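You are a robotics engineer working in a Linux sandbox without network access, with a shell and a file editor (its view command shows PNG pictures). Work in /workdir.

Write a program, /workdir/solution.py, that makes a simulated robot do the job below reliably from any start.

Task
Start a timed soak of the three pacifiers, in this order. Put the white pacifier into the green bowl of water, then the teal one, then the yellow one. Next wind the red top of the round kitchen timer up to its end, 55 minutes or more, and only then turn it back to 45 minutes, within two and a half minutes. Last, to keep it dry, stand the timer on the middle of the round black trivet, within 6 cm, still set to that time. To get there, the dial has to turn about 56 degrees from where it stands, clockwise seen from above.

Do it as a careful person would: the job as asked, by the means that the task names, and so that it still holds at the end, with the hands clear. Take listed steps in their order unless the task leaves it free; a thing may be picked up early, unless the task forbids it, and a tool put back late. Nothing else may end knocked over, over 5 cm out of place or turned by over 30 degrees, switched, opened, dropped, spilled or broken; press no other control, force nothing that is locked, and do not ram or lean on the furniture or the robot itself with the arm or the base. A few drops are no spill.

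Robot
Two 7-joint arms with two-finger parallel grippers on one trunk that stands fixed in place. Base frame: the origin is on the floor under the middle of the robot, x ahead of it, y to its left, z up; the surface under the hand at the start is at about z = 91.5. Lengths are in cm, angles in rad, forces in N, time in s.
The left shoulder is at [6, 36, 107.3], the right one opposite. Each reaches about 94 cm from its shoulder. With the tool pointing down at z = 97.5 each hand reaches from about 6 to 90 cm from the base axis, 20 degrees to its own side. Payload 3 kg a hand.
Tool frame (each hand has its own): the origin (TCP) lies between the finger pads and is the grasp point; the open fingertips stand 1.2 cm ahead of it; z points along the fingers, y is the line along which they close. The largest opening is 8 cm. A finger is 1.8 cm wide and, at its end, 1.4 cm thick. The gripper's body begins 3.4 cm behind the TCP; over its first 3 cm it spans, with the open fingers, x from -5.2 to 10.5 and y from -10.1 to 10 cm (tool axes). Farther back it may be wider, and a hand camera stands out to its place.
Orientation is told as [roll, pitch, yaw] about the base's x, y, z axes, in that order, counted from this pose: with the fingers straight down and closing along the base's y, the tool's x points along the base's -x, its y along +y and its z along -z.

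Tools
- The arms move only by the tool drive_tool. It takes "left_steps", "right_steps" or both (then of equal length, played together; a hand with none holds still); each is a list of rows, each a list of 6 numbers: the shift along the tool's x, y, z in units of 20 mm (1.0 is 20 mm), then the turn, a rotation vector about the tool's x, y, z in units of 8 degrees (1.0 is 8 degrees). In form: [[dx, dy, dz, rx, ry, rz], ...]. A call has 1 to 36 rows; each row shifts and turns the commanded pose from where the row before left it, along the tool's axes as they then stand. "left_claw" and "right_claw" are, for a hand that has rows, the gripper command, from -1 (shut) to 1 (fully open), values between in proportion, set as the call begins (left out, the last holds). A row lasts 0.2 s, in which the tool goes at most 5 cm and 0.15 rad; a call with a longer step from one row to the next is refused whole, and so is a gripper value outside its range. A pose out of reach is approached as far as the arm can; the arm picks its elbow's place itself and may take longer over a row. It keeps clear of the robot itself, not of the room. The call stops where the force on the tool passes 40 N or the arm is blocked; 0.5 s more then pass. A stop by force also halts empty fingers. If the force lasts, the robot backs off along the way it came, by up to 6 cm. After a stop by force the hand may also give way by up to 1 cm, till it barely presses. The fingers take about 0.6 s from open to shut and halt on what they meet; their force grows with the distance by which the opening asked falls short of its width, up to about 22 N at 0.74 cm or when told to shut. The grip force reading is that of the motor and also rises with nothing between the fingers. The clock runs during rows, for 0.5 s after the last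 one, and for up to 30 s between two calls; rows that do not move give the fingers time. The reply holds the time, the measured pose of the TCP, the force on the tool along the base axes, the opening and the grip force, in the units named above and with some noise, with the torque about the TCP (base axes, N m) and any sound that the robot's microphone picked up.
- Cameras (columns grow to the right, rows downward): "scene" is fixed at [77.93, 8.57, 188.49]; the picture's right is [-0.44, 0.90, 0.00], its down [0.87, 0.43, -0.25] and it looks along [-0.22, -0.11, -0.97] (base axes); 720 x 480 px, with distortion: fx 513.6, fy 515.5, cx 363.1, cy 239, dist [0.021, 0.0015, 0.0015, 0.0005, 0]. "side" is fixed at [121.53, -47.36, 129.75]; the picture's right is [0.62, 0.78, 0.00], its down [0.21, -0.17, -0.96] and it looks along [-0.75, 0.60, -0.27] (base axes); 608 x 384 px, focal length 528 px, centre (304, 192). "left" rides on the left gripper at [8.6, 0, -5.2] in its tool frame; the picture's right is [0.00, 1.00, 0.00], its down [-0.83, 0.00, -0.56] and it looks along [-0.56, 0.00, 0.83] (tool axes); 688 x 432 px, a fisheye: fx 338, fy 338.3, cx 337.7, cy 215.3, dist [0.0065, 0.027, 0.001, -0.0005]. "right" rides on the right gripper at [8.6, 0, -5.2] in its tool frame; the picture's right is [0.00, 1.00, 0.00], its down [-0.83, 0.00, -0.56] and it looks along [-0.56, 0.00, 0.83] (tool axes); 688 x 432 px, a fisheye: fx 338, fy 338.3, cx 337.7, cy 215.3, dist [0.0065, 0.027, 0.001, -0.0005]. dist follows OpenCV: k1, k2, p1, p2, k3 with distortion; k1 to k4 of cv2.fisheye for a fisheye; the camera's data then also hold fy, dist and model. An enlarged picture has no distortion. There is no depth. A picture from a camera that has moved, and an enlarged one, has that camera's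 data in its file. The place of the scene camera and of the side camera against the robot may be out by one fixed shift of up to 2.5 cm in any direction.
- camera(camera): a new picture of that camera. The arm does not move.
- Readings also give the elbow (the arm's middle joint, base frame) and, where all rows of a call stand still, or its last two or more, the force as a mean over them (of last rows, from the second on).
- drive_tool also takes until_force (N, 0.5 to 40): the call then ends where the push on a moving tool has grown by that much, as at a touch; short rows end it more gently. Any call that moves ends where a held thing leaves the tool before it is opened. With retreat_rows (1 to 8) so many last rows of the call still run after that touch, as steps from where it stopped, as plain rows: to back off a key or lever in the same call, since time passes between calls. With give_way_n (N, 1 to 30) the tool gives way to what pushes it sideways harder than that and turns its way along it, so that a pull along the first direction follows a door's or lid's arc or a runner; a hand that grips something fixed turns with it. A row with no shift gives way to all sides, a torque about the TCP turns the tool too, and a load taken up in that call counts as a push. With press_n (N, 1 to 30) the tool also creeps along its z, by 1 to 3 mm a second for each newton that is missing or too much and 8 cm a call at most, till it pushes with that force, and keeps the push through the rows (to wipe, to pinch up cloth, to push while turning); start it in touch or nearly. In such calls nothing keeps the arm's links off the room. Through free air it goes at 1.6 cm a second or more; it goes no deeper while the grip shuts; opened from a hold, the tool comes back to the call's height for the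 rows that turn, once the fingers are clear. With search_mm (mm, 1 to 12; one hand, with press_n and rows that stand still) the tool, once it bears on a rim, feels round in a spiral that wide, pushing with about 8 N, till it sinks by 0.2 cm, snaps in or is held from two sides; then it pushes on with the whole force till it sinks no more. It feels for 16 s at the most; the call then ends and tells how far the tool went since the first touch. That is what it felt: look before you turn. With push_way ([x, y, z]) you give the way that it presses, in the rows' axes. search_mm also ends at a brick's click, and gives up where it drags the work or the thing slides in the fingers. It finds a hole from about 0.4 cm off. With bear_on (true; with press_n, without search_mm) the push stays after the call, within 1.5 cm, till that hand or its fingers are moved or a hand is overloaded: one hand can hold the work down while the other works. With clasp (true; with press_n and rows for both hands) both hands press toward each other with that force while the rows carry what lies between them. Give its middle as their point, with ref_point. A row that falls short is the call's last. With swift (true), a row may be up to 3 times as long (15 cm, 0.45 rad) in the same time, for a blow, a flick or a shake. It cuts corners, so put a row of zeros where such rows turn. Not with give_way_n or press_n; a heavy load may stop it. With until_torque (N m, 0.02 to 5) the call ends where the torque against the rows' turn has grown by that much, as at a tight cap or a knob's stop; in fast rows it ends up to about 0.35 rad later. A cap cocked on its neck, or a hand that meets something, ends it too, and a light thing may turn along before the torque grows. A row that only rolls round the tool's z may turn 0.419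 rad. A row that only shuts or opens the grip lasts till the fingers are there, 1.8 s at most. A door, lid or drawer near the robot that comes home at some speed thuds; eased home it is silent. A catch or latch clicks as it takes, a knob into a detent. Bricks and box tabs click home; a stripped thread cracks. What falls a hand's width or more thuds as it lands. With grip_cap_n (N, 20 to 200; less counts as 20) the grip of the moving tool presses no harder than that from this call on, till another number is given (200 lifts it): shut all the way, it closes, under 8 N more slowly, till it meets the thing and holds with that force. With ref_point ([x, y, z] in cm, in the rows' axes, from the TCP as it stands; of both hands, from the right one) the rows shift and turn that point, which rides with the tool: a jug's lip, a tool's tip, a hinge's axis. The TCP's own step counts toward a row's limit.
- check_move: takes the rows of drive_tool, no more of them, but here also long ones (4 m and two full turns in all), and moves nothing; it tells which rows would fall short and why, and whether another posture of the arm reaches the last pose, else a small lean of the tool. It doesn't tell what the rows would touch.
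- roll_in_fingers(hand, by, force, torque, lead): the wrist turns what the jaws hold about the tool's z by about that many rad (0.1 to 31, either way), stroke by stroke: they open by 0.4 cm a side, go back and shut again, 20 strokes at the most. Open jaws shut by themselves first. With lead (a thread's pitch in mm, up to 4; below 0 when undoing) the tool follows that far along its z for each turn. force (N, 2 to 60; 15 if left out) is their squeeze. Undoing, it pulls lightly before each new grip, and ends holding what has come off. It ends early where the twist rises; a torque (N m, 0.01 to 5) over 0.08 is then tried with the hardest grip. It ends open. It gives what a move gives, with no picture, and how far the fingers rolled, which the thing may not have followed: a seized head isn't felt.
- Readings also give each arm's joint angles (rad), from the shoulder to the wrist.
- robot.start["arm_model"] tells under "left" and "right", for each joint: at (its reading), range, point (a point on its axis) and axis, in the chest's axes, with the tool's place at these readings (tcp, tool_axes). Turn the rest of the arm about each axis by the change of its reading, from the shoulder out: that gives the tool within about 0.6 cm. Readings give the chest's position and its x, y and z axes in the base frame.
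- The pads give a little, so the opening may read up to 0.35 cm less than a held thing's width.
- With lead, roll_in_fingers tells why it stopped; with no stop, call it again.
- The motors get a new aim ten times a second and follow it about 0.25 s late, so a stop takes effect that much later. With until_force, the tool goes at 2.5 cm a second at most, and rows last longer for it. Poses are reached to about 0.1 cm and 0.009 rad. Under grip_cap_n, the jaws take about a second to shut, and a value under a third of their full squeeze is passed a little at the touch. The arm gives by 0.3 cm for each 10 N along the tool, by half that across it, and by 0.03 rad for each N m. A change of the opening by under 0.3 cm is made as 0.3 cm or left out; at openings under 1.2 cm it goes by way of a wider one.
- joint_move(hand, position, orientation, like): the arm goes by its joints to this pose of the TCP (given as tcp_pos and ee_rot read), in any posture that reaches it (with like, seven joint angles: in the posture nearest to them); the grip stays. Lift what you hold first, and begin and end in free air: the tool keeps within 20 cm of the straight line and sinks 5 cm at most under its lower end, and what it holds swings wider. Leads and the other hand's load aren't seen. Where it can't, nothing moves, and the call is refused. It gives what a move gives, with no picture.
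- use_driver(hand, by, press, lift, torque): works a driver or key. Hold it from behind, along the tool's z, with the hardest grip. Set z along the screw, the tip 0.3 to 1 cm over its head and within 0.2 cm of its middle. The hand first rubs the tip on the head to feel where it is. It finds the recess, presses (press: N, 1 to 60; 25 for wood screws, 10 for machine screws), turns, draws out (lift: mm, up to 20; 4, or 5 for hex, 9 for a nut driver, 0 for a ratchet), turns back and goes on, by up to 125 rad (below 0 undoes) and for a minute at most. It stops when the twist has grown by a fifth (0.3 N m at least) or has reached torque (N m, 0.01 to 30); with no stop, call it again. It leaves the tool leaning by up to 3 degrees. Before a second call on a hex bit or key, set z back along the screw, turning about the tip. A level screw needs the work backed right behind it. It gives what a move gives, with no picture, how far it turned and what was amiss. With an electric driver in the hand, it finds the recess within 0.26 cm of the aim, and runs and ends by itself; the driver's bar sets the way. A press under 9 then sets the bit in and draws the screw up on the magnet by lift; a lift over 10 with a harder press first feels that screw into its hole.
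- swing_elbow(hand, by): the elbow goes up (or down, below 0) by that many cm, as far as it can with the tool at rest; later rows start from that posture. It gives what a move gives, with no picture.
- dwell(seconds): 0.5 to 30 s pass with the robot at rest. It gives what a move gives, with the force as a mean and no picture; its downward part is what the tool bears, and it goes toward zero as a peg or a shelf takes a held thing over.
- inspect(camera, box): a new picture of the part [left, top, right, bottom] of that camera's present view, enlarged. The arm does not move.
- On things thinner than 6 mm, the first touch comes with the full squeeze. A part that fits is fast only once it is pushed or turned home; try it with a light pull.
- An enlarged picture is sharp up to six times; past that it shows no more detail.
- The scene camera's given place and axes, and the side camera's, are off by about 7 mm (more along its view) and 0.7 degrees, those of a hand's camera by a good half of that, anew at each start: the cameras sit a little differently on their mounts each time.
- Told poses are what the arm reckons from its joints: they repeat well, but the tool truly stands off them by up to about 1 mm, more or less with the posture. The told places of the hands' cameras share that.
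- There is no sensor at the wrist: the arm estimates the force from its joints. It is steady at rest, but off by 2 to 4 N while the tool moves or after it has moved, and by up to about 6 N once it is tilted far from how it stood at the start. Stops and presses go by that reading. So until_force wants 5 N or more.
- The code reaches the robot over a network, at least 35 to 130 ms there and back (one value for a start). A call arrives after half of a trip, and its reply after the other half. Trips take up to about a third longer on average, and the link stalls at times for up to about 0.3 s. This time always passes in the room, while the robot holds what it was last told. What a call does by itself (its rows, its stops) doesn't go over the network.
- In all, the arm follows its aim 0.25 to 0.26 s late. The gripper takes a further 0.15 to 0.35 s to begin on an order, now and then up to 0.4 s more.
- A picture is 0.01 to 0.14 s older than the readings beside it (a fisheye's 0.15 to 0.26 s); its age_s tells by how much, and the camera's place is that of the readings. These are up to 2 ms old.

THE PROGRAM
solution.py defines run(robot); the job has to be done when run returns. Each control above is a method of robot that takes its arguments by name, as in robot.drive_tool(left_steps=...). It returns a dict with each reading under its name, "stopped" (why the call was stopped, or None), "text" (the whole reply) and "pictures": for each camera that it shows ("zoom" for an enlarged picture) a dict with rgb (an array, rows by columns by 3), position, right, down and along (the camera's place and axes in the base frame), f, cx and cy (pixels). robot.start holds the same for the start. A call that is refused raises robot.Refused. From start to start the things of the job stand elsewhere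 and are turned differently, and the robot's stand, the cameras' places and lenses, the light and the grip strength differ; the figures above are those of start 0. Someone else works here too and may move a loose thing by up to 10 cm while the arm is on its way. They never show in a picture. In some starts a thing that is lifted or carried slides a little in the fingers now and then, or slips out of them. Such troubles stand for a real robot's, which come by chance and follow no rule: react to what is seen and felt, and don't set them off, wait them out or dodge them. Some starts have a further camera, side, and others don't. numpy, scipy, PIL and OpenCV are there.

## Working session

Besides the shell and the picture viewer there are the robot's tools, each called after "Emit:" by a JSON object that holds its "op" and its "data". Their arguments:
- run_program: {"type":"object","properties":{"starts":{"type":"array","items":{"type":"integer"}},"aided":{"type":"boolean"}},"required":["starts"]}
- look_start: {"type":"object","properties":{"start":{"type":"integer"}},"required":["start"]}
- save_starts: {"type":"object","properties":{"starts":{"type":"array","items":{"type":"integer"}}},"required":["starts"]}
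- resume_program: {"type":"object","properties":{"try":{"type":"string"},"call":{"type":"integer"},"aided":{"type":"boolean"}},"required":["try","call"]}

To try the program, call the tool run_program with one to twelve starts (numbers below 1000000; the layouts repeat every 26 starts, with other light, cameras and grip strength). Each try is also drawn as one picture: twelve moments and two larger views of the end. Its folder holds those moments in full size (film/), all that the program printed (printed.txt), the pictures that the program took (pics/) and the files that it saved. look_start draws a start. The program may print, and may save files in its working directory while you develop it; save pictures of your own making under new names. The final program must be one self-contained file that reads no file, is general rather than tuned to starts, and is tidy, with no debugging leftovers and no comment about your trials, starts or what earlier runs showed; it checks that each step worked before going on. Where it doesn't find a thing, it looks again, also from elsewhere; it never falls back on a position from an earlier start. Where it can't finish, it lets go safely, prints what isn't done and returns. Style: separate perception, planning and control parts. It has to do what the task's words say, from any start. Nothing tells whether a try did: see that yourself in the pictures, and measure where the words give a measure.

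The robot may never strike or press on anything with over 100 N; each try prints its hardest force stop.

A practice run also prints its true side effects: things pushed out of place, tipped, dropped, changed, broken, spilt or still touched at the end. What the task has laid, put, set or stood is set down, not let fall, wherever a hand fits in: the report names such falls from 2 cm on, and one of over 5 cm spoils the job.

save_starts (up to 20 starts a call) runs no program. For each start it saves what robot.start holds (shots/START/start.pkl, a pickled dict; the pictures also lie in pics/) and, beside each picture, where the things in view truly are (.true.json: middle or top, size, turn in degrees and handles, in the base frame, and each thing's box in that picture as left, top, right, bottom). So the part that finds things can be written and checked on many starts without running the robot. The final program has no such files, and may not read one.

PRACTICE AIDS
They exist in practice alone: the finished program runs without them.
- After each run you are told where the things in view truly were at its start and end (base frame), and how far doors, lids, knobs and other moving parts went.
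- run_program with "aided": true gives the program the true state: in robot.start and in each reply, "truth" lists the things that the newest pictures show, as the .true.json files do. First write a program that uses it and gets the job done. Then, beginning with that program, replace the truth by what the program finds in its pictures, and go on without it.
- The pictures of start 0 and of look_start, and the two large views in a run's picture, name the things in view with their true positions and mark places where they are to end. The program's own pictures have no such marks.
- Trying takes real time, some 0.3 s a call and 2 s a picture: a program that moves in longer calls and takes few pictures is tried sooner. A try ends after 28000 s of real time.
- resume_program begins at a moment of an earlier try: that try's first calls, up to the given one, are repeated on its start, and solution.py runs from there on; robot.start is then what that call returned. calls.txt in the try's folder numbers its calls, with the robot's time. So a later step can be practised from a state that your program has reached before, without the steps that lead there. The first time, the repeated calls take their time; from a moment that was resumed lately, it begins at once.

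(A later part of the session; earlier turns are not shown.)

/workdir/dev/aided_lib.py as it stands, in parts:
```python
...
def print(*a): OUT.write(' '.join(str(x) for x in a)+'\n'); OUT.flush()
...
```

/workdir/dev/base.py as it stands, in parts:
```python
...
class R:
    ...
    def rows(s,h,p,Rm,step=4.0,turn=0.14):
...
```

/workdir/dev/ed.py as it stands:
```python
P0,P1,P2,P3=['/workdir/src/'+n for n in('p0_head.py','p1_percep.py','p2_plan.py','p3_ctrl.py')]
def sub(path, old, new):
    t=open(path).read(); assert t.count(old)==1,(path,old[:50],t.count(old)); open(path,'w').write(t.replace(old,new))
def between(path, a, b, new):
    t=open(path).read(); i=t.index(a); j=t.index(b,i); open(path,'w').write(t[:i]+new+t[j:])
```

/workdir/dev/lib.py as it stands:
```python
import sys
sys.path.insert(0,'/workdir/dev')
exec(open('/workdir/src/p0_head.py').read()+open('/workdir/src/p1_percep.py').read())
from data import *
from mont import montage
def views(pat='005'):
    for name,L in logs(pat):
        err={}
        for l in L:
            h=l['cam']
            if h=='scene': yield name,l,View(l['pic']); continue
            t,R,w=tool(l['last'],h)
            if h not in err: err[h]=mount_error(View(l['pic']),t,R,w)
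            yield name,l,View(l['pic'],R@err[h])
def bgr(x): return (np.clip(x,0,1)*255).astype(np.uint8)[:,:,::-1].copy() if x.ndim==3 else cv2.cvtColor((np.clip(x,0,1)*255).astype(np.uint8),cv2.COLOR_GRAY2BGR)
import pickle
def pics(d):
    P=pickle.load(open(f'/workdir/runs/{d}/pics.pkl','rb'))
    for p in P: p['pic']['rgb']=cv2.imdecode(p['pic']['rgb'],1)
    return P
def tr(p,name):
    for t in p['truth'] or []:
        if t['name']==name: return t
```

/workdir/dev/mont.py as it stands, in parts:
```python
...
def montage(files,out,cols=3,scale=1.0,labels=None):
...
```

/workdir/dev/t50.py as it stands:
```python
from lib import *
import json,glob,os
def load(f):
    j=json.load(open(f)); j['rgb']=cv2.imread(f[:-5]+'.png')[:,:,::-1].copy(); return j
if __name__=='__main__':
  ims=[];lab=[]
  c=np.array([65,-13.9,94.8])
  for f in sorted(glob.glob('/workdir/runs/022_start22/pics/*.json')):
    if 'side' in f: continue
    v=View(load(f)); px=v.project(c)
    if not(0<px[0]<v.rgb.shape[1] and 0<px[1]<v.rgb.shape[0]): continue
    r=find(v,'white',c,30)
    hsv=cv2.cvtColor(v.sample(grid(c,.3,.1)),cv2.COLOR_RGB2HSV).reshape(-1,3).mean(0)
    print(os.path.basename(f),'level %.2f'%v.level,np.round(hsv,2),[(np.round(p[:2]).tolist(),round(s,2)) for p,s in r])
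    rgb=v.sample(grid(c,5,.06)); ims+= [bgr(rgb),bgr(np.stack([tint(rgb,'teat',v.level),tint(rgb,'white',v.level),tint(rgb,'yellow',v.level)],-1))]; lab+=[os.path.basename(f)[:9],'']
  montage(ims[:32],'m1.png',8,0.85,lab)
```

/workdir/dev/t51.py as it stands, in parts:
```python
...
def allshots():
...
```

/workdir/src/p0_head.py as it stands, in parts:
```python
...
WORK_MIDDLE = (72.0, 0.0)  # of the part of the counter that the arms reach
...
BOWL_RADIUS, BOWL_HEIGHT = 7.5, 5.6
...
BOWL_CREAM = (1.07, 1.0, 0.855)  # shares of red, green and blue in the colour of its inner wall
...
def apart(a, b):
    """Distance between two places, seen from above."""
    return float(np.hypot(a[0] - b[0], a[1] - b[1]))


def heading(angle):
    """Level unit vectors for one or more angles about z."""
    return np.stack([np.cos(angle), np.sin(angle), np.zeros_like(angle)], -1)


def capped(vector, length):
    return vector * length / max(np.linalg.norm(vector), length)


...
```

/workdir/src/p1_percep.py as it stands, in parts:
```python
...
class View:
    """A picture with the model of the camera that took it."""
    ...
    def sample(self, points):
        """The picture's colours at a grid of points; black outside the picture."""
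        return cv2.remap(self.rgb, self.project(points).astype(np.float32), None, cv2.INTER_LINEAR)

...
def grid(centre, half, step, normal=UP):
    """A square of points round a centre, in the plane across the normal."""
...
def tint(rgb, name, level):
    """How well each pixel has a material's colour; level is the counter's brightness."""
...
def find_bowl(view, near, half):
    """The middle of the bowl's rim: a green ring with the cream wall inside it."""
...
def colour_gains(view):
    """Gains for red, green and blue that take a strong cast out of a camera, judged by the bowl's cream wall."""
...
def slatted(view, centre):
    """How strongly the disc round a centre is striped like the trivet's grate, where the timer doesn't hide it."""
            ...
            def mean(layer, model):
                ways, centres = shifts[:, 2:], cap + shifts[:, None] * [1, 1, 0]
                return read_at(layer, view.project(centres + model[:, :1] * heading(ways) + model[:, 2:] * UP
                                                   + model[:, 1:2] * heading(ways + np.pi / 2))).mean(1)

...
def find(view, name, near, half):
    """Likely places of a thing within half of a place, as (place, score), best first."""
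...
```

```bash
cd /workdir/dev && cat > t57.py <<'EOF'
from t51 import *
import time
from multiprocessing import Pool
np.set_printoptions(precision=3,suppress=True)
def one(a):
    s,d,k,vis=a; rows=[]
    for c in('left','right','scene'):
        v=View(d['pictures'][c]); t0=time.process_time()
        b=find_bowl(v,WORK_MIDDLE,35); g=colour_gains(v); dt=time.process_time()-t0
        w=View(d['pictures'][c],gains=g)
        r=dict(s=s,c=c,bs=b[0][1] if b else 0,be=apart(b[0][0],k['cereal bowl']['centre']) if b else np.nan,g=g*np.ones(3),dt=dt)
        for n,tn in(('white',)*2,('teal',)*2,('yellow',)*2,('bowl','cereal bowl'),('trivet','trivet'),('timer','kitchen timer')):
            if tn not in k or tuple(k[tn]['centre']) not in vis[c]: continue
            p=np.array(k[tn]['centre']); o=[]
            for x in(v,w):
                f=find(x,n,WORK_MIDDLE,40)
                o.append((max([sc for q,sc in f if apart(q,p)<4.5],default=0),max([sc for q,sc in f if apart(q,p)>=4.5 and q[0]>45 and abs(q[1])<50],default=0)))
            r[n]=o
        rows.append(r)
    return rows
if __name__=='__main__':
    cv2.setNumThreads(1)
    with Pool() as P: R=sum(P.map(one,list(allshots()),1),[])
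    pickle.dump(R,open('F.pkl','wb'))
    print('dt',np.mean([r['dt'] for r in R]))
    print('weak bowls',[(r['s'],r['c'],round(r['bs'],2),round(r['be'],1),r['g']) for r in R if 0<r['bs']<.4 or r['be']>4])
    G=np.array([r['g'] for r in R]); n=np.abs(np.log(G)).max(1)
    print('gain',np.percentile(n,[25,50,75,90,99,100])); print([(R[i]['s'],R[i]['c'],G[i]) for i in np.argsort(-n)[:6]])
    for c in('left','right','scene'):
      for n in('white','teal','yellow','bowl','trivet','timer'):
        X=np.array([r[n] for r in R if n in r and r['c']==c]); S=[r['s'] for r in R if n in r and r['c']==c]
        d=X[:,1,0]-X[:,0,0]
        print(c,n,len(X),'true p2/p10',np.percentile(X[:,0,0],[2,10]),np.percentile(X[:,1,0],[2,10]),'false max',X[:,:,1].max(0),'chg',[(S[i],*X[i,:,0].round(2).tolist()) for i in np.where(abs(d)>.07)[0]])
EOF
nproc; time python3 t57.py
```

```text
2
dt 0.11930793510277705
weak bowls [(1, 'left', 0.32, 0.2, array([1.034, 1.002, 0.965])), (8, 'left', 0.38, 1.1, array([1., 1., 1.])), (11, 'left', 0.32, 1.8, array([1.027, 1.017, 0.958])), (22, 'left', 0.35, 1.2, array([1., 1., 1.])), (22, 'right', 0.29, 0.8, array([0.893, 1.026, 1.092])), (1004, 'left', 0.37, 1.3, array([1., 1., 1.])), (1009, 'left', 0.26, 0.8, array([1.084, 1.021, 0.903])), (1015, 'left', 0.39, 1.8, array([0.991, 1.   , 1.009])), (1016, 'left', 0.35, 1.1, array([1., 1., 1.])), (1018, 'left', 0.36, 0.4, array([1.015, 1.007, 0.978])), (1031, 'left', 0.39, 0.7, array([1.01 , 1.006, 0.985])), (1035, 'left', 0.22, 1.2, array([1.138, 1.039, 0.846])), (1036, 'left', 0.21, 1.1, array([1.064, 1.008, 0.933])), (1037, 'left', 0.26, 1.0, array([1.091, 1.004, 0.913])), (1039, 'left', 0.27, 0.4, array([1.012, 1.008, 0.98 ])), (1048, 'left', 0.23, 0.9, array([1.103, 1.021, 0.888])), (1049, 'left', 0.38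, 1.1, array([0.995, 1.002, 1.003])), (1051, 'left', 0.39, 1.2, array([1., 1., 1.])), (1056, 'left', 0.4, 0.8, array([1., 1., 1.])), (1067, 'left', 0.33, 1.5, array([1.003, 1.003, 0.993])), (1070, 'left', 0.35, 0.6, array([1., 1., 1.])), (1071, 'left', 0.33, 1.3, array([1.056, 1.017, 0.931])), (1082, 'left', 0.39, 1.3, array([1., 1., 1.])), (1089, 'left', 0.25, 0.5, array([0.955, 1.018, 1.029]))]
gain [0.    0.    0.006 0.023 0.096 0.167]
[(1035, 'left', array([1.138, 1.039, 0.846])), (1048, 'left', array([1.103, 1.021, 0.888])), (22, 'right', array([0.893, 1.026, 1.092])), (1009, 'left', array([1.084, 1.021, 0.903])), (1037, 'left', array([1.091, 1.004, 0.913])), (1071, 'left', array([1.056, 1.017, 0.931]))]
left white 120 true p2/p10 [0.    0.446] [0.    0.408] false max [0.776 0.776] chg [(11, 0.61, 0.51), (1009, 0.0, 0.4), (1032, 0.53, 0.0), (1035, 0.65, 0.0), (1089, 0.58, 0.41), (1090, 0.61, 0.5)]
left teal 120 true p2/p10 [0.    0.407] [0.    0.386] false max [0. 0.] chg [(1009, 0.49, 0.39), (1048, 0.44, 0.0)]
left yellow 120 true p2/p10 [0.447 0.575] [0.456 0.572] false max [0.402 0.402] chg []
left bowl 120 true p2/p10 [0.219 0.329] [0.    0.334] false max [0. 0.] chg [(1035, 0.22, 0.0), (1036, 0.21, 0.0), (1048, 0.23, 0.0), (1071, 0.33, 0.25), (1079, 0.64, 0.54), (1090, 0.59, 0.71)]
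left trivet 120 true p2/p10 [0.485 0.671] [0.379 0.669] false max [0. 0.] chg [(1003, 0.29, 0.39), (1011, 0.77, 0.67), (1015, 0.67, 0.76), (1017, 0.91, 0.98), (1035, 1.0, 0.28), (1037, 0.99, 0.75), (1048, 1.0, 0.0), (1071, 0.82, 0.37), (1078, 0.66, 0.8), (1079, 0.92, 0.55), (1083, 0.0, 0.42), (1089, 0.87, 1.0), (1090, 0.65, 0.94), (1094, 0.52, 0.72)]
left timer 120 true p2/p10 [0.975 0.999] [0.945 0.999] false max [0.876 0.876] chg [(1048, 1.0, 0.93), (1071, 1.0, 0.83)]
right white 120 true p2/p10 [0.63 0.69] [0.644 0.69 ] false max [0.655 0.655] chg [(22, 0.0, 0.76)]
right teal 120 true p2/p10 [0.    0.461] [0.    0.462] false max [0. 0.] chg []
right yellow 120 true p2/p10 [0.622 0.655] [0.628 0.655] false max [0.502 0.388] chg [(22, 0.0, 0.82), (1035, 0.67, 0.88)]
right bowl 120 true p2/p10 [0.415 0.514] [0.454 0.525] false max [0. 0.] chg [(0, 0.78, 0.91), (22, 0.29, 0.73), (1008, 0.65, 0.81), (1035, 0.57, 0.75), (1053, 0.84, 0.94), (1073, 0.6, 0.77)]
right trivet 120 true p2/p10 [0.412 0.594] [0.534 0.635] false max [0.378 0.417] chg [(0, 0.34, 0.68), (17, 0.3, 0.54), (22, 0.37, 0.89), (1008, 0.69, 0.95), (1022, 0.76, 0.84), (1031, 0.78, 0.88), (1038, 0.49, 0.63), (1051, 0.93, 0.84), (1053, 0.74, 0.91), (1063, 0.54, 0.7), (1083, 0.48, 0.69), (1084, 0.81, 0.88)]
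right timer 120 true p2/p10 [0.984 0.992] [0.984 0.993] false max [0.865 0.865] chg []
scene white 120 true p2/p10 [0.717 0.812] [0.742 0.818] false max [0.612 0.612] chg [(15, 0.59, 0.87)]
scene teal 120 true p2/p10 [0.784 0.825] [0.785 0.826] false max [0. 0.] chg []
scene yellow 120 true p2/p10 [0.588 0.685] [0.588 0.685] false max [0.533 0.533] chg [(15, 0.74, 0.9), (1004, 0.72, 0.81)]
scene bowl 120 true p2/p10 [0.474 0.52 ] [0.483 0.525] false max [0. 0.] chg [(3, 0.59, 0.71), (15, 0.47, 0.6), (1009, 0.61, 0.71), (1052, 0.72, 0.82), (1053, 0.71, 0.88), (1077, 0.74, 0.86)]
scene trivet 120 true p2/p10 [0.494 0.765] [0.617 0.844] false max [0.253 0.253] chg [(0, 0.86, 0.94), (2, 0.61, 0.92), (3, 0.64, 0.87), (7, 0.0, 0.61), (15, 0.32, 0.68), (1033, 0.8, 0.93), (1051, 0.58, 0.71), (1053, 0.6, 0.88), (1072, 0.78, 0.88), (1077, 0.58, 0.84), (1083, 0.81, 0.94), (1089, 0.87, 0.94), (1090, 0.77, 0.9), (1092, 0.81, 0.94)]
scene timer 120 true p2/p10 [0.999 1.   ] [0.999 1.   ] false max [0.982 0.982] chg []
real	6m39.390s
user	11m54.716s
sys	1m10.120s
```

```bash
cd /workdir/dev && cat > t58.py <<'EOF'
from t51 import *
ims=[];lab=[]
for s,d,k,vis in allshots():
    for c in('left','right'):
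        if (s,c) in[(1035,'left'),(1048,'left'),(1009,'left'),(1037,'left'),(1071,'left'),(1079,'left'),(1089,'left'),(22,'right')]:
            v=View(d['pictures'][c]); b=find_bowl(v,WORK_MIDDLE,35)[0][0]
            ims.append(bgr(v.sample(grid(b,10,.07)))); lab.append(f'{s}{c}')
montage(ims,'m1.png',4,0.9,lab)
EOF
python3 t58.py
```

```text
(no output)
```

View /workdir/dev/m1.png

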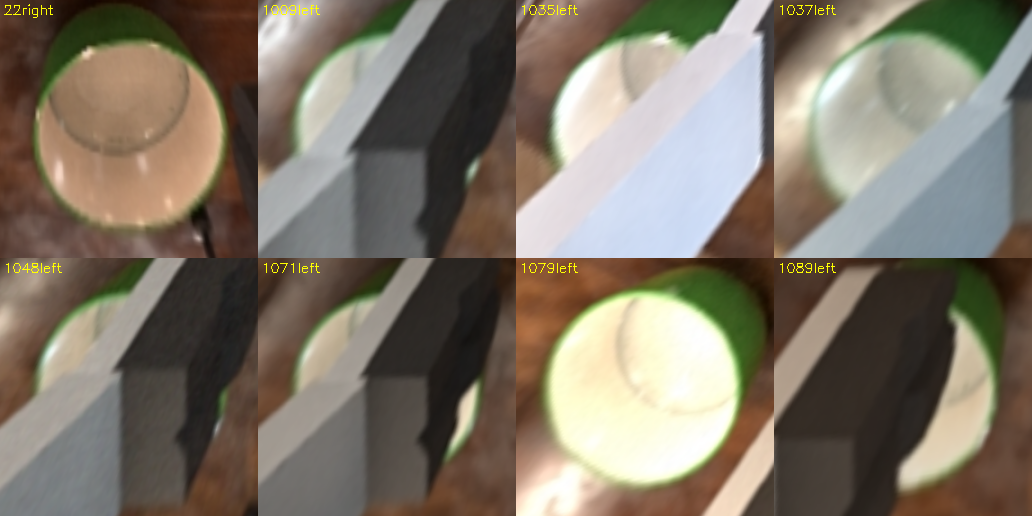

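```bash
cd /workdir/dev && python3 - <<'EOF'
from ed import *
between(P1,'def colour_gains(view):','def slatted(','''def colour_gains(view):
    """Gains for red, green and blue that take a strong cast out of a camera, judged by the bowl's cream wall."""
    ways = heading(np.linspace(0, 2 * np.pi, 60, endpoint=False))
    for bowl, _ in find_bowl(view, WORK_MIDDLE, 35):
        rings = view.sample(bowl + (BOWL_RADIUS - np.array([0.25, 1.0, 1.3, 1.6]))[:, None, None] * ways)
        wall = rings[1:, tint(rings, "green", view.level)[0] > 0.5]
        wall = wall[(wall.min(2) > 0.25) & (wall.max(2) < 0.98)]
        if len(wall) > 30:
            cast = np.median(np.log(wall / BOWL_CREAM), axis=0)
            cast -= cast.mean()
            return np.exp(capped(cast, 0.04) - cast)
    return 1.0


''')
EOF
cat > t59.py <<'EOF'
from t51 import *
np.set_printoptions(precision=3,suppress=True)
SH={(r['s'],r['cam']):r for r in pickle.load(open('C.pkl','rb'))}
ch=lambda x: np.log(x[...,[0,2]]/x[...,1:2])
R=[]
for s,d,k,vis in allshots():
    for c in('left','right','scene'):
        v=View(d['pictures'][c]); g=colour_gains(v)
        R.append((s,c,np.ndim(g),g*np.ones(3),SH[s,c]['sh']))
        if np.abs(np.log(g)).max()>.03:
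            w=View(d['pictures'][c],gains=g); o=[]
            for n,tn in(('white',)*2,('teal',)*2,('yellow',)*2,('bowl','cereal bowl'),('trivet','trivet'),('timer','kitchen timer')):
                p=np.array(k[tn]['centre'])
                o.append(n[:3]+' %.2f>%.2f'%tuple(max([sc for q,sc in find(x,n,p,6) if apart(q,p)<4.5],default=0) for x in(v,w)))
            print(s,c,g,*o)
for c in('left','right','scene'):
    Q=[r for r in R if r[1]==c]; a=np.array([ch(r[4]) for r in Q]); b=np.array([ch(r[4]*r[3]) for r in Q])
    print(c,sum(r[2] for r in Q),a.std(0),b.std(0),a.min(0),b.min(0),a.max(0),b.max(0))
EOF
time python3 t59.py
```

```text
0 right [0.951 0.997 1.055] whi 0.74>0.80 tea 0.55>0.55 yel 0.85>0.88 bow 0.78>0.93 tri 0.34>0.69 tim 1.00>1.00
2 scene [0.965 0.997 1.039] whi 0.92>0.97 tea 0.87>0.86 yel 0.83>0.88 bow 0.99>1.00 tri 0.61>0.96 tim 1.00>1.00
7 scene [1.039 0.999 0.963] whi 0.98>0.98 tea 0.83>0.87 yel 0.87>0.85 bow 0.52>0.56 tri 0.00>0.61 tim 1.00>1.00
9 scene [1.046 1.    0.956] whi 0.94>0.98 tea 0.72>0.78 yel 0.88>0.91 bow 1.00>1.00 tri 0.98>1.00 tim 1.00>1.00
15 scene [0.959 0.997 1.046] whi 0.59>0.88 tea 0.84>0.86 yel 0.75>0.90 bow 0.46>0.58 tri 0.32>0.70 tim 1.00>1.00
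17 right [0.967 1.    1.035] whi 0.70>0.69 tea 0.45>0.46 yel 0.67>0.66 bow 0.54>0.61 tri 0.30>0.51 tim 1.00>1.00
22 right [0.906 1.012 1.092] whi 0.00>0.78 tea 0.52>0.58 yel 0.00>0.76 bow 0.30>0.62 tri 0.37>0.89 tim 0.99>0.99
1004 scene [0.969 1.006 1.027] whi 0.90>0.94 tea 0.91>0.91 yel 0.71>0.86 bow 0.51>0.69 tri 0.87>0.91 tim 1.00>1.00
1009 left [1.047 1.004 0.952] whi 0.43>0.50 tea 0.49>0.44 yel 0.58>0.59 bow 0.26>0.27 tri 1.00>1.00 tim 0.94>0.99
1011 right [1.033 0.996 0.972] whi 0.80>0.79 tea 0.47>0.52 yel 0.87>0.89 bow 0.48>0.51 tri 0.94>0.95 tim 1.00>1.00
1023 left [1.043 1.008 0.951] whi 0.68>0.67 tea 0.57>0.55 yel 0.69>0.73 bow 0.69>0.69 tri 0.94>0.99 tim 1.00>1.00
1028 right [1.028 1.007 0.966] whi 0.82>0.80 tea 0.53>0.54 yel 0.86>0.85 bow 0.50>0.57 tri 0.95>0.97 tim 1.00>1.00
1037 left [1.044 0.996 0.961] whi 0.45>0.50 tea 0.00>0.00 yel 0.58>0.57 bow 0.25>0.29 tri 0.99>0.96 tim 1.00>1.00
1051 right [1.056 0.986 0.96 ] whi 0.83>0.82 tea 0.54>0.55 yel 0.85>0.83 bow 0.90>0.87 tri 0.93>0.88 tim 0.98>0.98
1073 right [1.037 1.006 0.958] whi 0.79>0.77 tea 0.50>0.53 yel 0.74>0.73 bow 0.61>0.78 tri 0.99>1.00 tim 0.99>0.99
1077 scene [0.963 1.004 1.034] whi 0.89>0.95 tea 0.88>0.86 yel 0.89>0.92 bow 0.64>0.79 tri 0.58>0.90 tim 1.00>1.00
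1083 left [0.972 0.994 1.035] whi 0.61>0.62 tea 0.53>0.53 yel 0.64>0.62 bow 0.48>0.53 tri 0.00>0.40 tim 1.00>1.00
1088 right [1.053 0.995 0.955] whi 0.79>0.80 tea 0.47>0.49 yel 0.79>0.82 bow 0.44>0.49 tri 0.99>1.00 tim 0.99>0.99
1090 left [0.969 1.002 1.03 ] whi 0.61>0.51 tea 0.57>0.56 yel 0.75>0.75 bow 0.59>0.71 tri 0.65>0.94 tim 1.00>1.00
left 116 [0.033 0.035] [0.028 0.03 ] [-0.006 -0.208] [-0.009 -0.17 ] [ 0.144 -0.005] [ 0.126 -0.005]
right 120 [0.041 0.039] [0.032 0.032] [-0.037 -0.213] [ 0.   -0.18] [ 0.254 -0.015] [ 0.145 -0.015]
scene 118 [0.037 0.039] [0.032 0.033] [-0.019 -0.198] [ 0.   -0.17] [ 0.156 -0.005] [ 0.141 -0.005]
real	0m25.934s
user	0m23.317s
sys	0m3.741s
```

```bash
cd /workdir && cat build.sh && ./build.sh dev_tail.py && cat runs/022_start107/calls.txt | grep -n -i -E "stop|press" | cut -c1-250 | head -20; cat dev/ev.py
```

```text
#!/bin/sh
cd /workdir/src; cat p0_head.py p1_percep.py p2_plan.py p3_ctrl.py "$@" > ../solution.py; cd ..; python3 -m py_compile solution.py; rm -rf __pycache__; wc -l solution.py
1395 solution.py
import sys,glob,re,pickle,numpy as np
for d in sorted(glob.glob(f'/workdir/runs/{sys.argv[1]}_start*')):
    L=open(d+'/log.txt').read().split('\n'); t='\n'.join(L)
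    n=lambda p: len(re.findall(p,t))
    ev=[l[:120] for l in L if re.search(r'>> search|>> unload|_lies_in_bowl \w+ False|_lies_in.*-> False|SOUND|left the tool|passed its limit|blocked|Traceback|sight_pac.*None|read_dial.*None|bowl_holds.*False|_pick.*False|_carry.*False|bowl \w -> False|move \w <[^>]*>( [\d.]+)?( [\d.]+| None)? -> False',l)]
    rel=[f'{float(b)-float(a):.1f}' for a,b in re.findall(r'move \w <\w \[\S+ \S+ (\S+)\][^\n]*0.50 touch[^\n]*at <\w \[\S+ \S+ (\S+)\]',t)]
    print(d.split('_start')[-1],'picks',n('>> _pick'),'rel',*rel,'strokes',n('>> _stroke'),'reads',*re.findall(r'read \w \d+ -> ([\d.]+)',t),'grips',*re.findall(r'grip \w 0 -> (\S+)',t),L[-2])
    for e in ev[:int(sys.argv[2]) if len(sys.argv)>2 else 8]: print('     ',e)
```

Emit:
{"op": "run_program", "data": {"starts": [22,107,1035], "aided": true}}

```text
start 22: the program ran to its end; ended at 156 s after 106 calls; force stops 0; side effects: none; picture: runs/028_start22/film.png
truly, at the start (base frame, cm): pacifier middle [65.0, -13.4, 93.5], turned 0.0 degrees; cereal bowl middle [91.9, -13.5, 94.3], turned 108.0 degrees; pacifier middle [81.0, 1.6, 93.5], turned 0.0 degrees; pacifier middle [63.0, -23.4, 93.5], turned 0.0 degrees; dial middle [68.0, 2.0, 96.3], turned to 289.3 degrees (shut 0.0, open 355.0); kitchen timer middle [68.0, 2.0, 93.2], turned 0.0 degrees; trivet top [68.0, 21.0, 93.3], turned 0.0 degrees; bottle teat middle [70.5, 37.0, 105.1], turned 0.0 degrees; trivet middle [68.0, 21.0, 92.4], turned 0.0 degrees; baby bottle middle [70.5, 37.0, 97.6], turned 0.0 degrees; walnut middle [84.2, 18.5, 93.0], turned -180.0 degrees; muffin middle [74.0, -48.6, 95.4]; muffin box lid middle [80.1, -47.0, 98.4], turned to -0.0 degrees (shut 0.0, open 150.0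); walnut middle [85.2, 15.6, 93.0], turned -6.0 degrees; nut tub lid middle [89.5, 17.0, 96.4], turned 20.0 degrees; walnut middle [86.4, 12.5, 93.0], turned -9.0 degrees
truly, at the end (base frame, cm): pacifier middle [90.5, -15.6, 94.4], turned -7.0 degrees; cereal bowl middle [91.9, -13.5, 94.3], turned 108.0 degrees; pacifier middle [90.0, -11.4, 94.4], turned -3.0 degrees; pacifier middle [94.0, -14.4, 94.6], turned 11.0 degrees; dial middle [68.0, 20.9, 98.1], turned to 272.4 degrees (shut 0.0, open 355.0); kitchen timer middle [68.0, 20.9, 95.0], turned 14.0 degrees; trivet top [68.0, 21.0, 93.3], turned 0.0 degrees; bottle teat middle [70.5, 37.0, 105.1], turned 0.0 degrees; paper towel middle [51.2, -54.5, 91.6], its own corners [[39.0, -51.0, 91.5], [53.4, -67.0, 91.5], [63.4, -58.0, 91.7], [49.0, -42.0, 91.5]], 100% lying open; baby bottle middle [70.5, 37.0, 97.6], turned 0.0 degrees; muffin middle [69.9, -55.5, 95.4]; trivet middle [68.0, 21.0, 92.4], turned 0.0 degrees
truly, parts that move: dial turns from 0 (shut) to 355 (open) degrees: 289.3 at the start, 272.4 to 347.9 on the way, 272.4 at the end; muffin box lid turns from 0 (shut) to 150 (open) degrees: -0 at the start, -0 to -0 on the way, -0 at the end
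done: put the white pacifier into the bowl
done: put the teal pacifier into the bowl
done: put the yellow pacifier into the bowl
done: set the timer
done: stand the timer on the trivet

start 107: the program ran to its end; ended at 160 s after 118 calls; force stops 0; side effects: none; picture: runs/028_start107/film.png
truly, at the start (base frame, cm): pacifier middle [65.0, -8.4, 93.5], turned 0.0 degrees; cereal bowl middle [83.1, -8.0, 94.3], turned 148.0 degrees; pacifier middle [81.0, 6.6, 93.5], turned 0.0 degrees; pacifier middle [63.0, -18.4, 93.5], turned 0.0 degrees; dial middle [68.0, 7.0, 96.3], turned to 289.2 degrees (shut 0.0, open 355.0); kitchen timer middle [68.0, 7.0, 93.2], turned 0.0 degrees; trivet top [68.0, 26.0, 93.3], turned 0.0 degrees; bottle teat middle [70.5, 42.0, 105.1], turned 0.0 degrees; trivet middle [68.0, 26.0, 92.4], turned 0.0 degrees; baby bottle middle [70.5, 42.0, 97.6], turned 0.0 degrees; walnut middle [84.2, 23.5, 93.0], turned -180.0 degrees; nut tub lid middle [89.5, 22.0, 96.4], turned 20.0 degrees; walnut middle [85.2, 20.6, 93.0], turned -6.0 degrees; walnut middle [86.4, 17.5, 93.0], turned -9.0 degrees; walnut middle [87.1, 24.5, 93.0], turned 81.0 degrees; walnut middle [88.0, 21.7, 93.0], turned -26.0 degrees
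truly, at the end (base frame, cm): pacifier middle [82.4, -8.4, 94.6], turned -4.0 degrees; cereal bowl middle [83.1, -8.0, 94.3], turned 148.0 degrees; pacifier middle [84.8, -6.7, 94.5], turned -1.0 degrees; pacifier middle [81.3, -5.7, 94.5], turned 42.0 degrees; dial middle [68.1, 25.9, 98.1], turned to 272.1 degrees (shut 0.0, open 355.0); kitchen timer middle [68.1, 25.9, 95.0], turned 14.0 degrees; trivet top [68.0, 26.0, 93.3], turned 0.0 degrees; bottle teat middle [70.5, 42.0, 105.1], turned 0.0 degrees; paper towel middle [51.2, -49.5, 91.6], its own corners [[39.0, -46.0, 91.5], [53.4, -62.0, 91.5], [63.4, -53.0, 91.7], [49.0, -37.0, 91.5]], 100% lying open; baby bottle middle [70.5, 42.0, 97.6], turned 0.0 degrees; muffin middle [69.9, -50.5, 95.4]; trivet middle [68.0, 26.0, 92.4], turned 0.0 degrees; muffin middle [74.0, -43.6, 95.4]
truly, parts that move: dial turns from 0 (shut) to 355 (open) degrees: 289.2 at the start, 272.1 to 348 on the way, 272.1 at the end; muffin box lid turns from 0 (shut) to 150 (open) degrees: -0 at the start, -0 to -0 on the way, -0 at the end
done: put the white pacifier into the bowl
done: put the teal pacifier into the bowl
done: put the yellow pacifier into the bowl
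done: set the timer
done: stand the timer on the trivet

start 1035: the program ran to its end; ended at 158 s after 106 calls; force stops 0; side effects: none; picture: runs/028_start1035/film.png
truly, at the start (base frame, cm): pacifier middle [65.0, -8.4, 93.5], turned 0.0 degrees; cereal bowl middle [92.4, -12.2, 94.3], turned 100.0 degrees; pacifier middle [81.0, 6.6, 93.5], turned 0.0 degrees; pacifier middle [63.0, -18.4, 93.5], turned 0.0 degrees; dial middle [68.0, 7.0, 96.3], turned to 289.3 degrees (shut 0.0, open 355.0); kitchen timer middle [68.0, 7.0, 93.2], turned 0.0 degrees; trivet top [68.0, 26.0, 93.3], turned 0.0 degrees; bottle teat middle [70.5, 42.0, 105.1], turned 0.0 degrees; trivet middle [68.0, 26.0, 92.4], turned 0.0 degrees; baby bottle middle [70.5, 42.0, 97.6], turned 0.0 degrees; muffin box lid middle [80.1, -42.0, 98.4], turned to -0.0 degrees (shut 0.0, open 150.0); muffin middle [74.0, -43.6, 95.4]; muffin middle [69.9, -50.5, 95.4]; muffin box middle [80.0, -42.0, 93.5], turned 59.0 degrees; muffin middle [89.8, -34.1, 95.4]; muffin middle [85.6, -41.0, 95.4]
truly, at the end (base frame, cm): pacifier middle [90.4, -11.4, 94.4], turned -6.0 degrees; cereal bowl middle [92.4, -12.2, 94.3], turned 100.0 degrees; pacifier middle [92.5, -9.4, 94.6], turned -6.0 degrees; pacifier middle [92.9, -14.3, 94.4], turned 14.0 degrees; dial middle [68.1, 25.7, 98.1], turned to 271.9 degrees (shut 0.0, open 355.0); kitchen timer middle [68.1, 25.7, 95.0], turned 15.0 degrees; trivet top [68.0, 26.0, 93.3], turned 0.0 degrees; bottle teat middle [70.5, 42.0, 105.1], turned 0.0 degrees; paper towel middle [51.2, -49.5, 91.6], its own corners [[39.0, -46.0, 91.5], [53.4, -62.0, 91.5], [63.4, -53.0, 91.7], [49.0, -37.0, 91.5]], 100% lying open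; baby bottle middle [70.5, 42.0, 97.6], turned 0.0 degrees; muffin middle [69.9, -50.5, 95.4]; trivet middle [68.0, 26.0, 92.4], turned 0.0 degrees; muffin middle [74.0, -43.6, 95.4]
truly, parts that move: dial turns from 0 (shut) to 355 (open) degrees: 289.3 at the start, 271.9 to 341.2 on the way, 271.9 at the end; muffin box lid turns from 0 (shut) to 150 (open) degrees: -0 at the start, -0 to -0 on the way, -0 at the end
done: put the white pacifier into the bowl
done: put the teal pacifier into the bowl
done: put the yellow pacifier into the bowl
done: set the timer
done: stand the timer on the trivet
```

```bash
cd /workdir && python3 dev/ev.py 028; ls runs/022_start107 runs/022_start107/film; cut -c1-110 runs/022_start107/calls.txt | paste -sd' ' | cut -c1-6000
```

```text
1035 picks 3 rel 0.8 1.6 1.4 strokes 2 reads 46.50 56.75 45.66 45.40 grips 0.88 0.88 0.86 6.10 END 157.4 cpu 6.3
107 picks 3 rel 0.8 0.4 3.7 1.6 strokes 3 reads 46.49 46.32 57.87 45.69 45.44 grips 0.89 0.89 0.85 6.10 END 160.5 cpu 6.5
22 picks 3 rel 0.7 0.8 0.5 strokes 2 reads 46.48 57.88 45.72 45.45 grips 0.86 0.86 0.78 6.08 END 155.7 cpu 6.0
runs/022_start107:
calls.txt
film
film.png
pics
printed.txt
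solution.py

runs/022_start107/film:
00_0s.png
01_5s.png
02_23s.png
03_37s.png
04_52s.png
05_72s.png
06_83s.png
07_104s.png
08_116s.png
09_130s.png
10_154s.png
11_170s.png
1 3.0 s drive_tool 2 5.3 s drive_tool 3 5.4 s camera 4 11.3 s drive_tool 5 13.7 s drive_tool 6 15.8 s drive_tool 7 15.9 s camera 8 17.1 s drive_tool 9 20.8 s drive_tool 10 21.9 s drive_tool 11 23.1 s drive_tool 12 24.7 s drive_tool 13 27.0 s drive_tool 14 27.1 s camera 15 28.1 s drive_tool 16 31.6 s drive_tool 17 31.6 s camera 18 32.6 s drive_tool 19 34.2 s drive_tool 20 35.8 s drive_tool 21 37.5 s drive_tool 22 37.5 s camera 23 39.7 s drive_tool 24 41.3 s drive_tool 25 41.3 s camera 26 42.4 s drive_tool 27 46.1 s drive_tool 28 47.2 s drive_tool 29 48.4 s drive_tool 30 50.0 s drive_tool 31 52.3 s drive_tool 32 52.4 s camera 33 53.4 s drive_tool 34 56.8 s drive_tool 35 56.8 s camera 36 58.0 s drive_tool 37 59.6 s drive_tool 38 61.2 s drive_tool 39 62.7 s drive_tool 40 62.7 s camera 41 65.2 s drive_tool 42 66.8 s drive_tool 43 66.8 s camera 44 67.9 s drive_tool 45 71.5 s drive_tool 46 72.7 s drive_tool 47 73.9 s drive_tool 48 75.5 s drive_tool 49 78.1 s drive_tool 50 78.1 s camera 51 79.1 s drive_tool 52 82.1 s drive_tool 53 82.2 s camera 54 83.4 s drive_tool 55 84.8 s drive_tool 56 86.4 s drive_tool 57 87.8 s drive_tool 58 87.8 s camera 59 92.1 s drive_tool 60 95.7 s drive_tool 61 97.8 s drive_tool 62 97.9 s camera 63 98.3 s inspect 64 100.0 s drive_tool 65 101.4 s drive_tool 66 103.0 s drive_tool 67 104.2 s drive_tool 68 105.3 s drive_tool 69 105.4 s camera 70 107.0 s drive_tool 71 107.1 s camera 72 107.2 s inspect 73 108.2 s drive_tool 74 109.8 s drive_tool 75 109.9 s camera 76 113.3 s drive_tool 77 114.5 s drive_tool 78 115.7 s drive_tool 79 118.4 s drive_tool 80 118.5 s camera 81 118.6 s inspect 82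 121.5 s drive_tool 83 123.1 s drive_tool 84 123.2 s camera 85 126.8 s drive_tool 86 128.0 s drive_tool 87 129.2 s drive_tool 88 130.3 s drive_tool 89 130.4 s camera 90 130.6 s inspect 91 131.7 s drive_tool 92 133.2 s drive_tool 93 134.2 s drive_tool 94 134.2 s camera 95 135.3 s drive_tool 96 137.2 s drive_tool 97 137.3 s camera 98 139.1 s drive_tool 99 140.4 s drive_tool 100 143.7 s drive_tool 101 145.7 s drive_tool 102 147.2 s drive_tool 103 148.2 s drive_tool 104 148.3 s camera 105 149.4 s drive_tool 106 150.6 s drive_tool 107 150.7 s camera 108 151.7 s drive_tool 109 153.7 s drive_tool 110 153.8 s camera 111 155.5 s drive_tool 112 156.4 s drive_tool 113 157.4 s drive_tool 114 157.5 s camera 115 159.4 s drive_tool 116 159.5 s camera 117 160.8 s drive_tool 118 162.5 s drive_tool 119 162.6 s camera 120 163.6 s drive_tool 121 165.2 s drive_tool 122 165.3 s camera 123 165.5 s inspect 124 166.5 s drive_tool 125 169.7 s drive_tool
```

```bash
cd /workdir && grep -v -E "find |fit_cap|mount_error" runs/028_start107/log.txt | cut -c1-170 | sed -n 1,110p
```

```text
   pic0 call3 scene  
5.5 >> put_in white
5.5 >> _pick white
5.5 plan_grasp right [64.66 -8.20 94.80] (4.00, 2.10) () -> <r [64.56 -8.25 95.34] y3.58 l0.20>
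   pic1 call7 right  
16.1 sight_pacifier white [64.66 -8.20 94.80] 5.00 -> S([65.04 -7.87 94.80] m[65.45 -7.85 93.20] 0.92)
21.0 move r <r [64.94 -7.91 95.34] y3.58 l0.20> 1.00 touch=8 -> True at <r [64.88 -7.95 95.35] y3.58 l0.20> w4.0
22.0 grip r 2.10 -> 2.11
23.1 grip r 0 -> 0.89
24.7 _pick white -> True
24.7 >> _release_in_bowl r
   pic2 call14 right  
   STOP call 16 stopped in row 13 (right hand): the force on the tool changed by as mu [0.7, 1.1, 0.3] [0.1, 0.4, 0.6]
31.4 move r <r [80.71 -8.86 95.65] y3.49 l0.20> 0.50 touch=5.00 -> False at <r [80.72 -8.84 96.41] y3.49 l0.20> w0.89
   pic3 call17 right  
32.4 grip r 2.29 -> 2.26
32.4 _release_in_bowl r -> True
32.4 >> _lies_in_bowl white True
   pic4 call22 right  
37.3 bowl_holds [83.16 -7.79 97.10] white -> True
37.3 _lies_in_bowl white True -> True
37.3 >> put_in teal
37.3 >> _pick teal
37.3 plan_grasp right [80.74 6.81 94.80] (4.00, 2.10) () -> <r [80.53 6.70 95.30] y3.66 l0.45>
   pic5 call25 right  
41.2 sight_pacifier teal [80.74 6.81 94.80] 5.00 -> S([81.02 7.08 94.80] m[81.31 7.21 93.20] 0.87)
46.0 move r <r [80.81 6.96 95.30] y3.66 l0.45> 1.00 touch=8 -> True at <r [80.80 6.99 95.33] y3.65 l0.46> w4.0
47.2 grip r 2.10 -> 2.11
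48.3 grip r 0 -> 0.89
49.9 _pick teal -> True
49.9 >> _release_in_bowl r
   pic6 call32 right  
   STOP call 34 stopped in row 14 (right hand): the force on the tool changed by as mu [0.8, 0.1, -0.6] [0.0, -0.4, 1.0]
56.6 move r <r [85.46 -6.99 95.63] y3.50 l0.45> 0.50 touch=5.00 -> False at <r [85.48 -6.97 96.03] y3.50 l0.45> w0.89
   pic7 call35 right  
57.9 grip r 2.29 -> 2.29
57.9 _release_in_bowl r -> True
57.9 >> _lies_in_bowl teal True
   pic8 call40 right  
62.5 bowl_holds [83.16 -7.86 97.10] teal -> True
62.5 _lies_in_bowl teal True -> True
62.5 >> put_in yellow
62.5 >> _pick yellow
62.5 plan_grasp right [62.71 -18.13 94.80] (4.00, 2.10) () -> <r [62.61 -18.16 95.34] y3.44 l0.20>
   pic9 call43 right  
66.5 sight_pacifier yellow [62.71 -18.13 94.80] 5.00 -> S([63.04 -17.89 94.80] m[63.42 -17.80 93.20] 0.82)
71.3 move r <r [62.94 -17.92 95.34] y3.44 l0.20> 1.00 touch=8 -> True at <r [62.93 -17.84 95.27] y3.44 l0.20> w4.0
72.5 grip r 2.10 -> 2.11
73.7 grip r 0 -> 0.85
75.2 _pick yellow -> True
75.2 >> _release_in_bowl r
   pic10 call50 right  
   STOP call 52 stopped in row 7 (right hand): the force on the tool changed by as muc [-0.7, -0.5, 0.1] [-0.2, -1.0, 0.3]
81.0 move r <r [80.10 -6.62 95.57] y3.52 l0.25> 0.50 touch=5.00 -> False at <r [80.05 -6.54 99.25] y3.52 l0.25> w0.81
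   pic11 call53 right  
   pic12 call56 right  
   STOP call 58 stopped in row 12 (right hand): the force on the tool changed by as mu [0.0, 0.0, 1.6] [-0.4, -0.3, 0.6]
87.5 move r <r [82.18 -5.57 95.57] y3.52 l0.25> 0.50 touch=6.50 -> False at <r [82.16 -5.42 97.16] y3.53 l0.25> w0.81
   pic13 call59 right  
88.8 grip r 2.21 -> 2.18
88.8 _release_in_bowl r -> True
88.8 >> _lies_in_bowl yellow True
   pic14 call64 right  
92.9 bowl_holds [83.17 -7.82 97.10] yellow -> True
92.9 _lies_in_bowl yellow True -> True
92.9 >> set 
97.5 >> read l 16
   pic15 call68 left  
   pic16 call69 zoom dial 46.48 
103.2 read_dial [68.06 7.00 91.50] (40.00, 52.00) -> (46.49, -1.59)
103.2 read l 16 -> 46.49
103.2 >> _stroke l 11.61
108.3 move l <l [68.06 7.00 98.00] y1.39 l0.00> 0.40 touch=6 -> True at <l [68.04 7.03 98.04] y1.39 l0.01> w5.22
109.5 >> read l 8
   pic17 call75 left  
   pic18 call77 left  
   pic19 call78 zoom dial 46.33 
112.2 read_dial [70.90 11.15 91.50] (43.49, 48.49) -> (46.32, -1.52)
112.2 read l 8 -> 46.32
112.2 >> _stroke l 11.78
   STOP call 80 stopped in row 5 (left hand): the force on the tool changed by as much [0.0, 0.4, 0.6] [0.8, -0.5, 0.4]
115.0 move l <l [70.90 11.15 98.00] y1.46 l0.00> 0.40 touch=6 -> False at <l [70.96 11.11 98.64] y1.46 l-0.00> w5.22
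   pic20 call81 left  
118.7 press_and_roll l 1.23 28 -> None at <l [70.94 11.04 98.58] y0.23 l-0.01> w5.29 [-0.052, 0.595, 0.531, 1.531, -0.337, 1.103, 0.787]
121.0 >> read l 8
   pic21 call86 left  
   pic22 call87 zoom dial 57.90 
123.8 read_dial [70.98 11.17 91.50] (43.32, 60.10) -> (57.87, -1.53)
123.8 read l 8 -> 57.87
123.8 >> _stroke l -12.47
   STOP call 89 stopped in row 5 (left hand): the force on the tool changed by as much [-1.3, -0.1, -0.2] [0.1, -0.4, 0.5]
128.6 move l <l [70.98 11.17 98.00] y0.16 l0.00> 0.40 touch=6 -> False at <l [70.96 11.13 98.66] y0.16 l-0.00> w5.22
   pic23 call90 left  
132.3 press_and_roll l -1.31 28 -> None at <l [71.05 11.25 98.58] y1.46 l0.00> w5.25 [0.145, 0.55, 0.271, 1.531, -0.154, 1.082, 1.911]
134.7 >> read l 8
   pic24 call95 left  
   pic25 call96 zoom dial 45.68 
135.8 read_dial [70.92 11.16 91.50] (42.40, 59.87) -> (45.69, -1.52)
135.8 read l 8 -> 45.69
135.8 >> _carry 
   pic26 call100 left  
142.4 move l <l [70.93 11.22 96.50] y1.46 l0.00> 1.00 touch=8 -> True at <l [70.93 11.20 96.48] y1.47 l0.00> w7.99
   pic27 call103 left  
144.2 grip l 0 -> 6.10
   pic28 call107 left  
   STOP call 108 stopped in row 7 (left hand): the force on the tool changed by as much [0.6, -0.3, 1.4] [-1.2, -0.6, 0.0]
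150.0 move l <l [68.11 26.11 97.70] y1.66 l0.00> 0.40 touch=5 -> False at <l [68.10 25.92 98.28] y1.66 l0.00> w6.1
   pic29 call109 left  
151.2 grip l 8.00 -> 7.99
   pic30 call112 left  
```

```bash
cd /workdir/dev && ls ../runs/022_start107/pics | grep png | paste -sd' '; cat > t60.py <<'EOF'
from t50 import *
fs=sorted(glob.glob('/workdir/runs/022_start107/pics/*left.png'))[-12:]
montage([cv2.imread(f) for f in fs],'m1.png',4,0.45,[os.path.basename(f) for f in fs])
EOF
python3 t60.py; cat ../runs/022_start107/printed.txt
```

```text
000_left.png 000_right.png 000_scene.png 000_side.png 004_scene.png 009_right.png 018_right.png 022_right.png 028_right.png 031_right.png 040_right.png 043_right.png 049_right.png 053_right.png 062_right.png 065_right.png 071_right.png 077_left.png 078_zoom.png 085_left.png 087_left.png 088_zoom.png 092_left.png 098_left.png 099_zoom.png 103_left.png 109_left.png 110_zoom.png 114_left.png 118_left.png 126_left.png 129_left.png 133_left.png 137_left.png 139_left.png 143_left.png 146_left.png 147_zoom.png
done: put the white pacifier into the bowl
done: put the teal pacifier into the bowl
done: put the yellow pacifier into the bowl
done: set the timer
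done: stand the timer on the trivet
```

View /workdir/dev/m1.png

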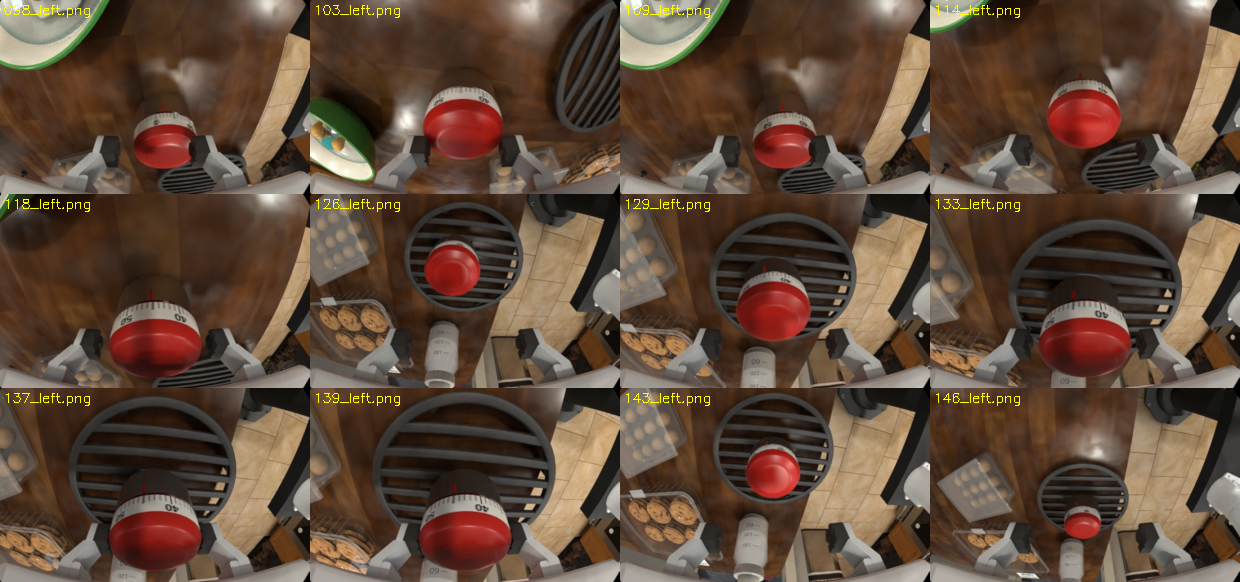

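```bash
cd /workdir && cat > solution.py <<'EOF'
def run(robot):
    print(robot.start["text"][:1500])
EOF
```

```text
(no output)
```

Emit:
{"op": "resume_program", "data": {"try": "022_start107", "call": 100, "aided": true}}

```text
start 107: the program ran to its end; ended at 144 s after 0 calls; force stops 1, the hardest at 40 N; side effects: timer/top is still touched; picture: runs/029_start107/film.png
truly, at the start (base frame, cm): pacifier middle [65.0, -8.4, 93.5], turned 0.0 degrees; cereal bowl middle [83.1, -8.0, 94.3], turned 148.0 degrees; pacifier middle [81.0, 6.6, 93.5], turned 0.0 degrees; pacifier middle [63.0, -18.4, 93.5], turned 0.0 degrees; dial middle [68.0, 7.0, 96.3], turned to 289.2 degrees (shut 0.0, open 355.0); kitchen timer middle [68.0, 7.0, 93.2], turned 0.0 degrees; trivet top [68.0, 26.0, 93.3], turned 0.0 degrees; bottle teat middle [70.5, 42.0, 105.1], turned 0.0 degrees; trivet middle [68.0, 26.0, 92.4], turned 0.0 degrees; baby bottle middle [70.5, 42.0, 97.6], turned 0.0 degrees; walnut middle [84.2, 23.5, 93.0], turned -180.0 degrees; nut tub lid middle [89.5, 22.0, 96.4], turned 20.0 degrees; walnut middle [85.2, 20.6, 93.0], turned -6.0 degrees; walnut middle [86.4, 17.5, 93.0], turned -9.0 degrees; walnut middle [87.1, 24.5, 93.0], turned 81.0 degrees; walnut middle [88.0, 21.7, 93.0], turned -26.0 degrees
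truly, at the end (base frame, cm): pacifier middle [82.1, -6.0, 94.5], turned -2.0 degrees; cereal bowl middle [83.1, -8.0, 94.3], turned 148.0 degrees; pacifier middle [82.6, -9.6, 94.4], turned -5.0 degrees; pacifier middle [80.0, -9.2, 94.8], turned 14.0 degrees; dial middle [69.4, 24.5, 98.1], turned to 271.9 degrees (shut 0.0, open 355.0); kitchen timer middle [69.4, 24.5, 95.0], turned 17.0 degrees; trivet top [68.0, 26.0, 93.3], turned 0.0 degrees; trivet middle [68.0, 26.0, 92.4], turned 0.0 degrees; bottle teat middle [70.5, 42.0, 105.1], turned 0.0 degrees; baby bottle middle [70.5, 42.0, 97.6], turned 0.0 degrees; walnut middle [84.2, 23.5, 93.0], turned -180.0 degrees; walnut middle [85.2, 20.6, 93.0], turned -6.0 degrees; walnut middle [87.1, 24.5, 93.0], turned 81.0 degrees; walnut middle [86.4, 17.5, 93.0], turned -9.0 degrees; walnut middle [88.0, 21.7, 93.0], turned -26.0 degrees; nut tub lid middle [89.5, 22.0, 96.4], turned 20.0 degrees
truly, parts that move: dial turns from 0 (shut) to 355 (open) degrees: 289.2 at the start, 271.9 to 347.4 on the way, 271.9 at the end; muffin box lid turns from 0 (shut) to 150 (open) degrees: -0 at the start, -0 to -0 on the way, -0 at the end
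time: 143.7
left_tcp_pos: [68.05, 25.52, 100.78]
left_ee_rot: [-0.009, 0.007, 1.66]
left_force: [0.5, 0.9, 2.9]
left_moment: [-0.14, 0.11, 0.11]
left_gripper_width: 0.81
left_gripper_force: 0.1
left_joint angles: [-0.002, 0.302, 0.183, 1.841, -0.059, 0.995, 1.866]
left_elbow: [23.21, 34.51, 135.01]
right_tcp_pos: [40.98, -38.18, 124.35]
right_ee_rot: [0.002, 0.0, 1.503]
right_force: [0.3, 0.0, -0.2]
right_moment: [0.09, -0.11, 0.07]
right_gripper_width: 7.99
right_gripper_force: 0.1
right_joint angles: [0.422, -0.688, -0.328, 2.224, -0.206, 1.581, -1.339]
right_elbow: [-5.7, -44.22, 136.69]
left joints allow a turn about the tool's z of: [5.934, -0.175]
chest position: [-0.03, -0.0, 107.29]
chest axes: [[1.0, 0.0, 0.0002], [0.0, 1.0, 0.0], [-0.0002, 0.0, 1.0]]
stops so far: 1, the hardest at 40 N
stopped in row 11 (left hand): the force on the tool passed its limit at 40 N (the readings are from after the stop); the commanded pose is now the measured one
```

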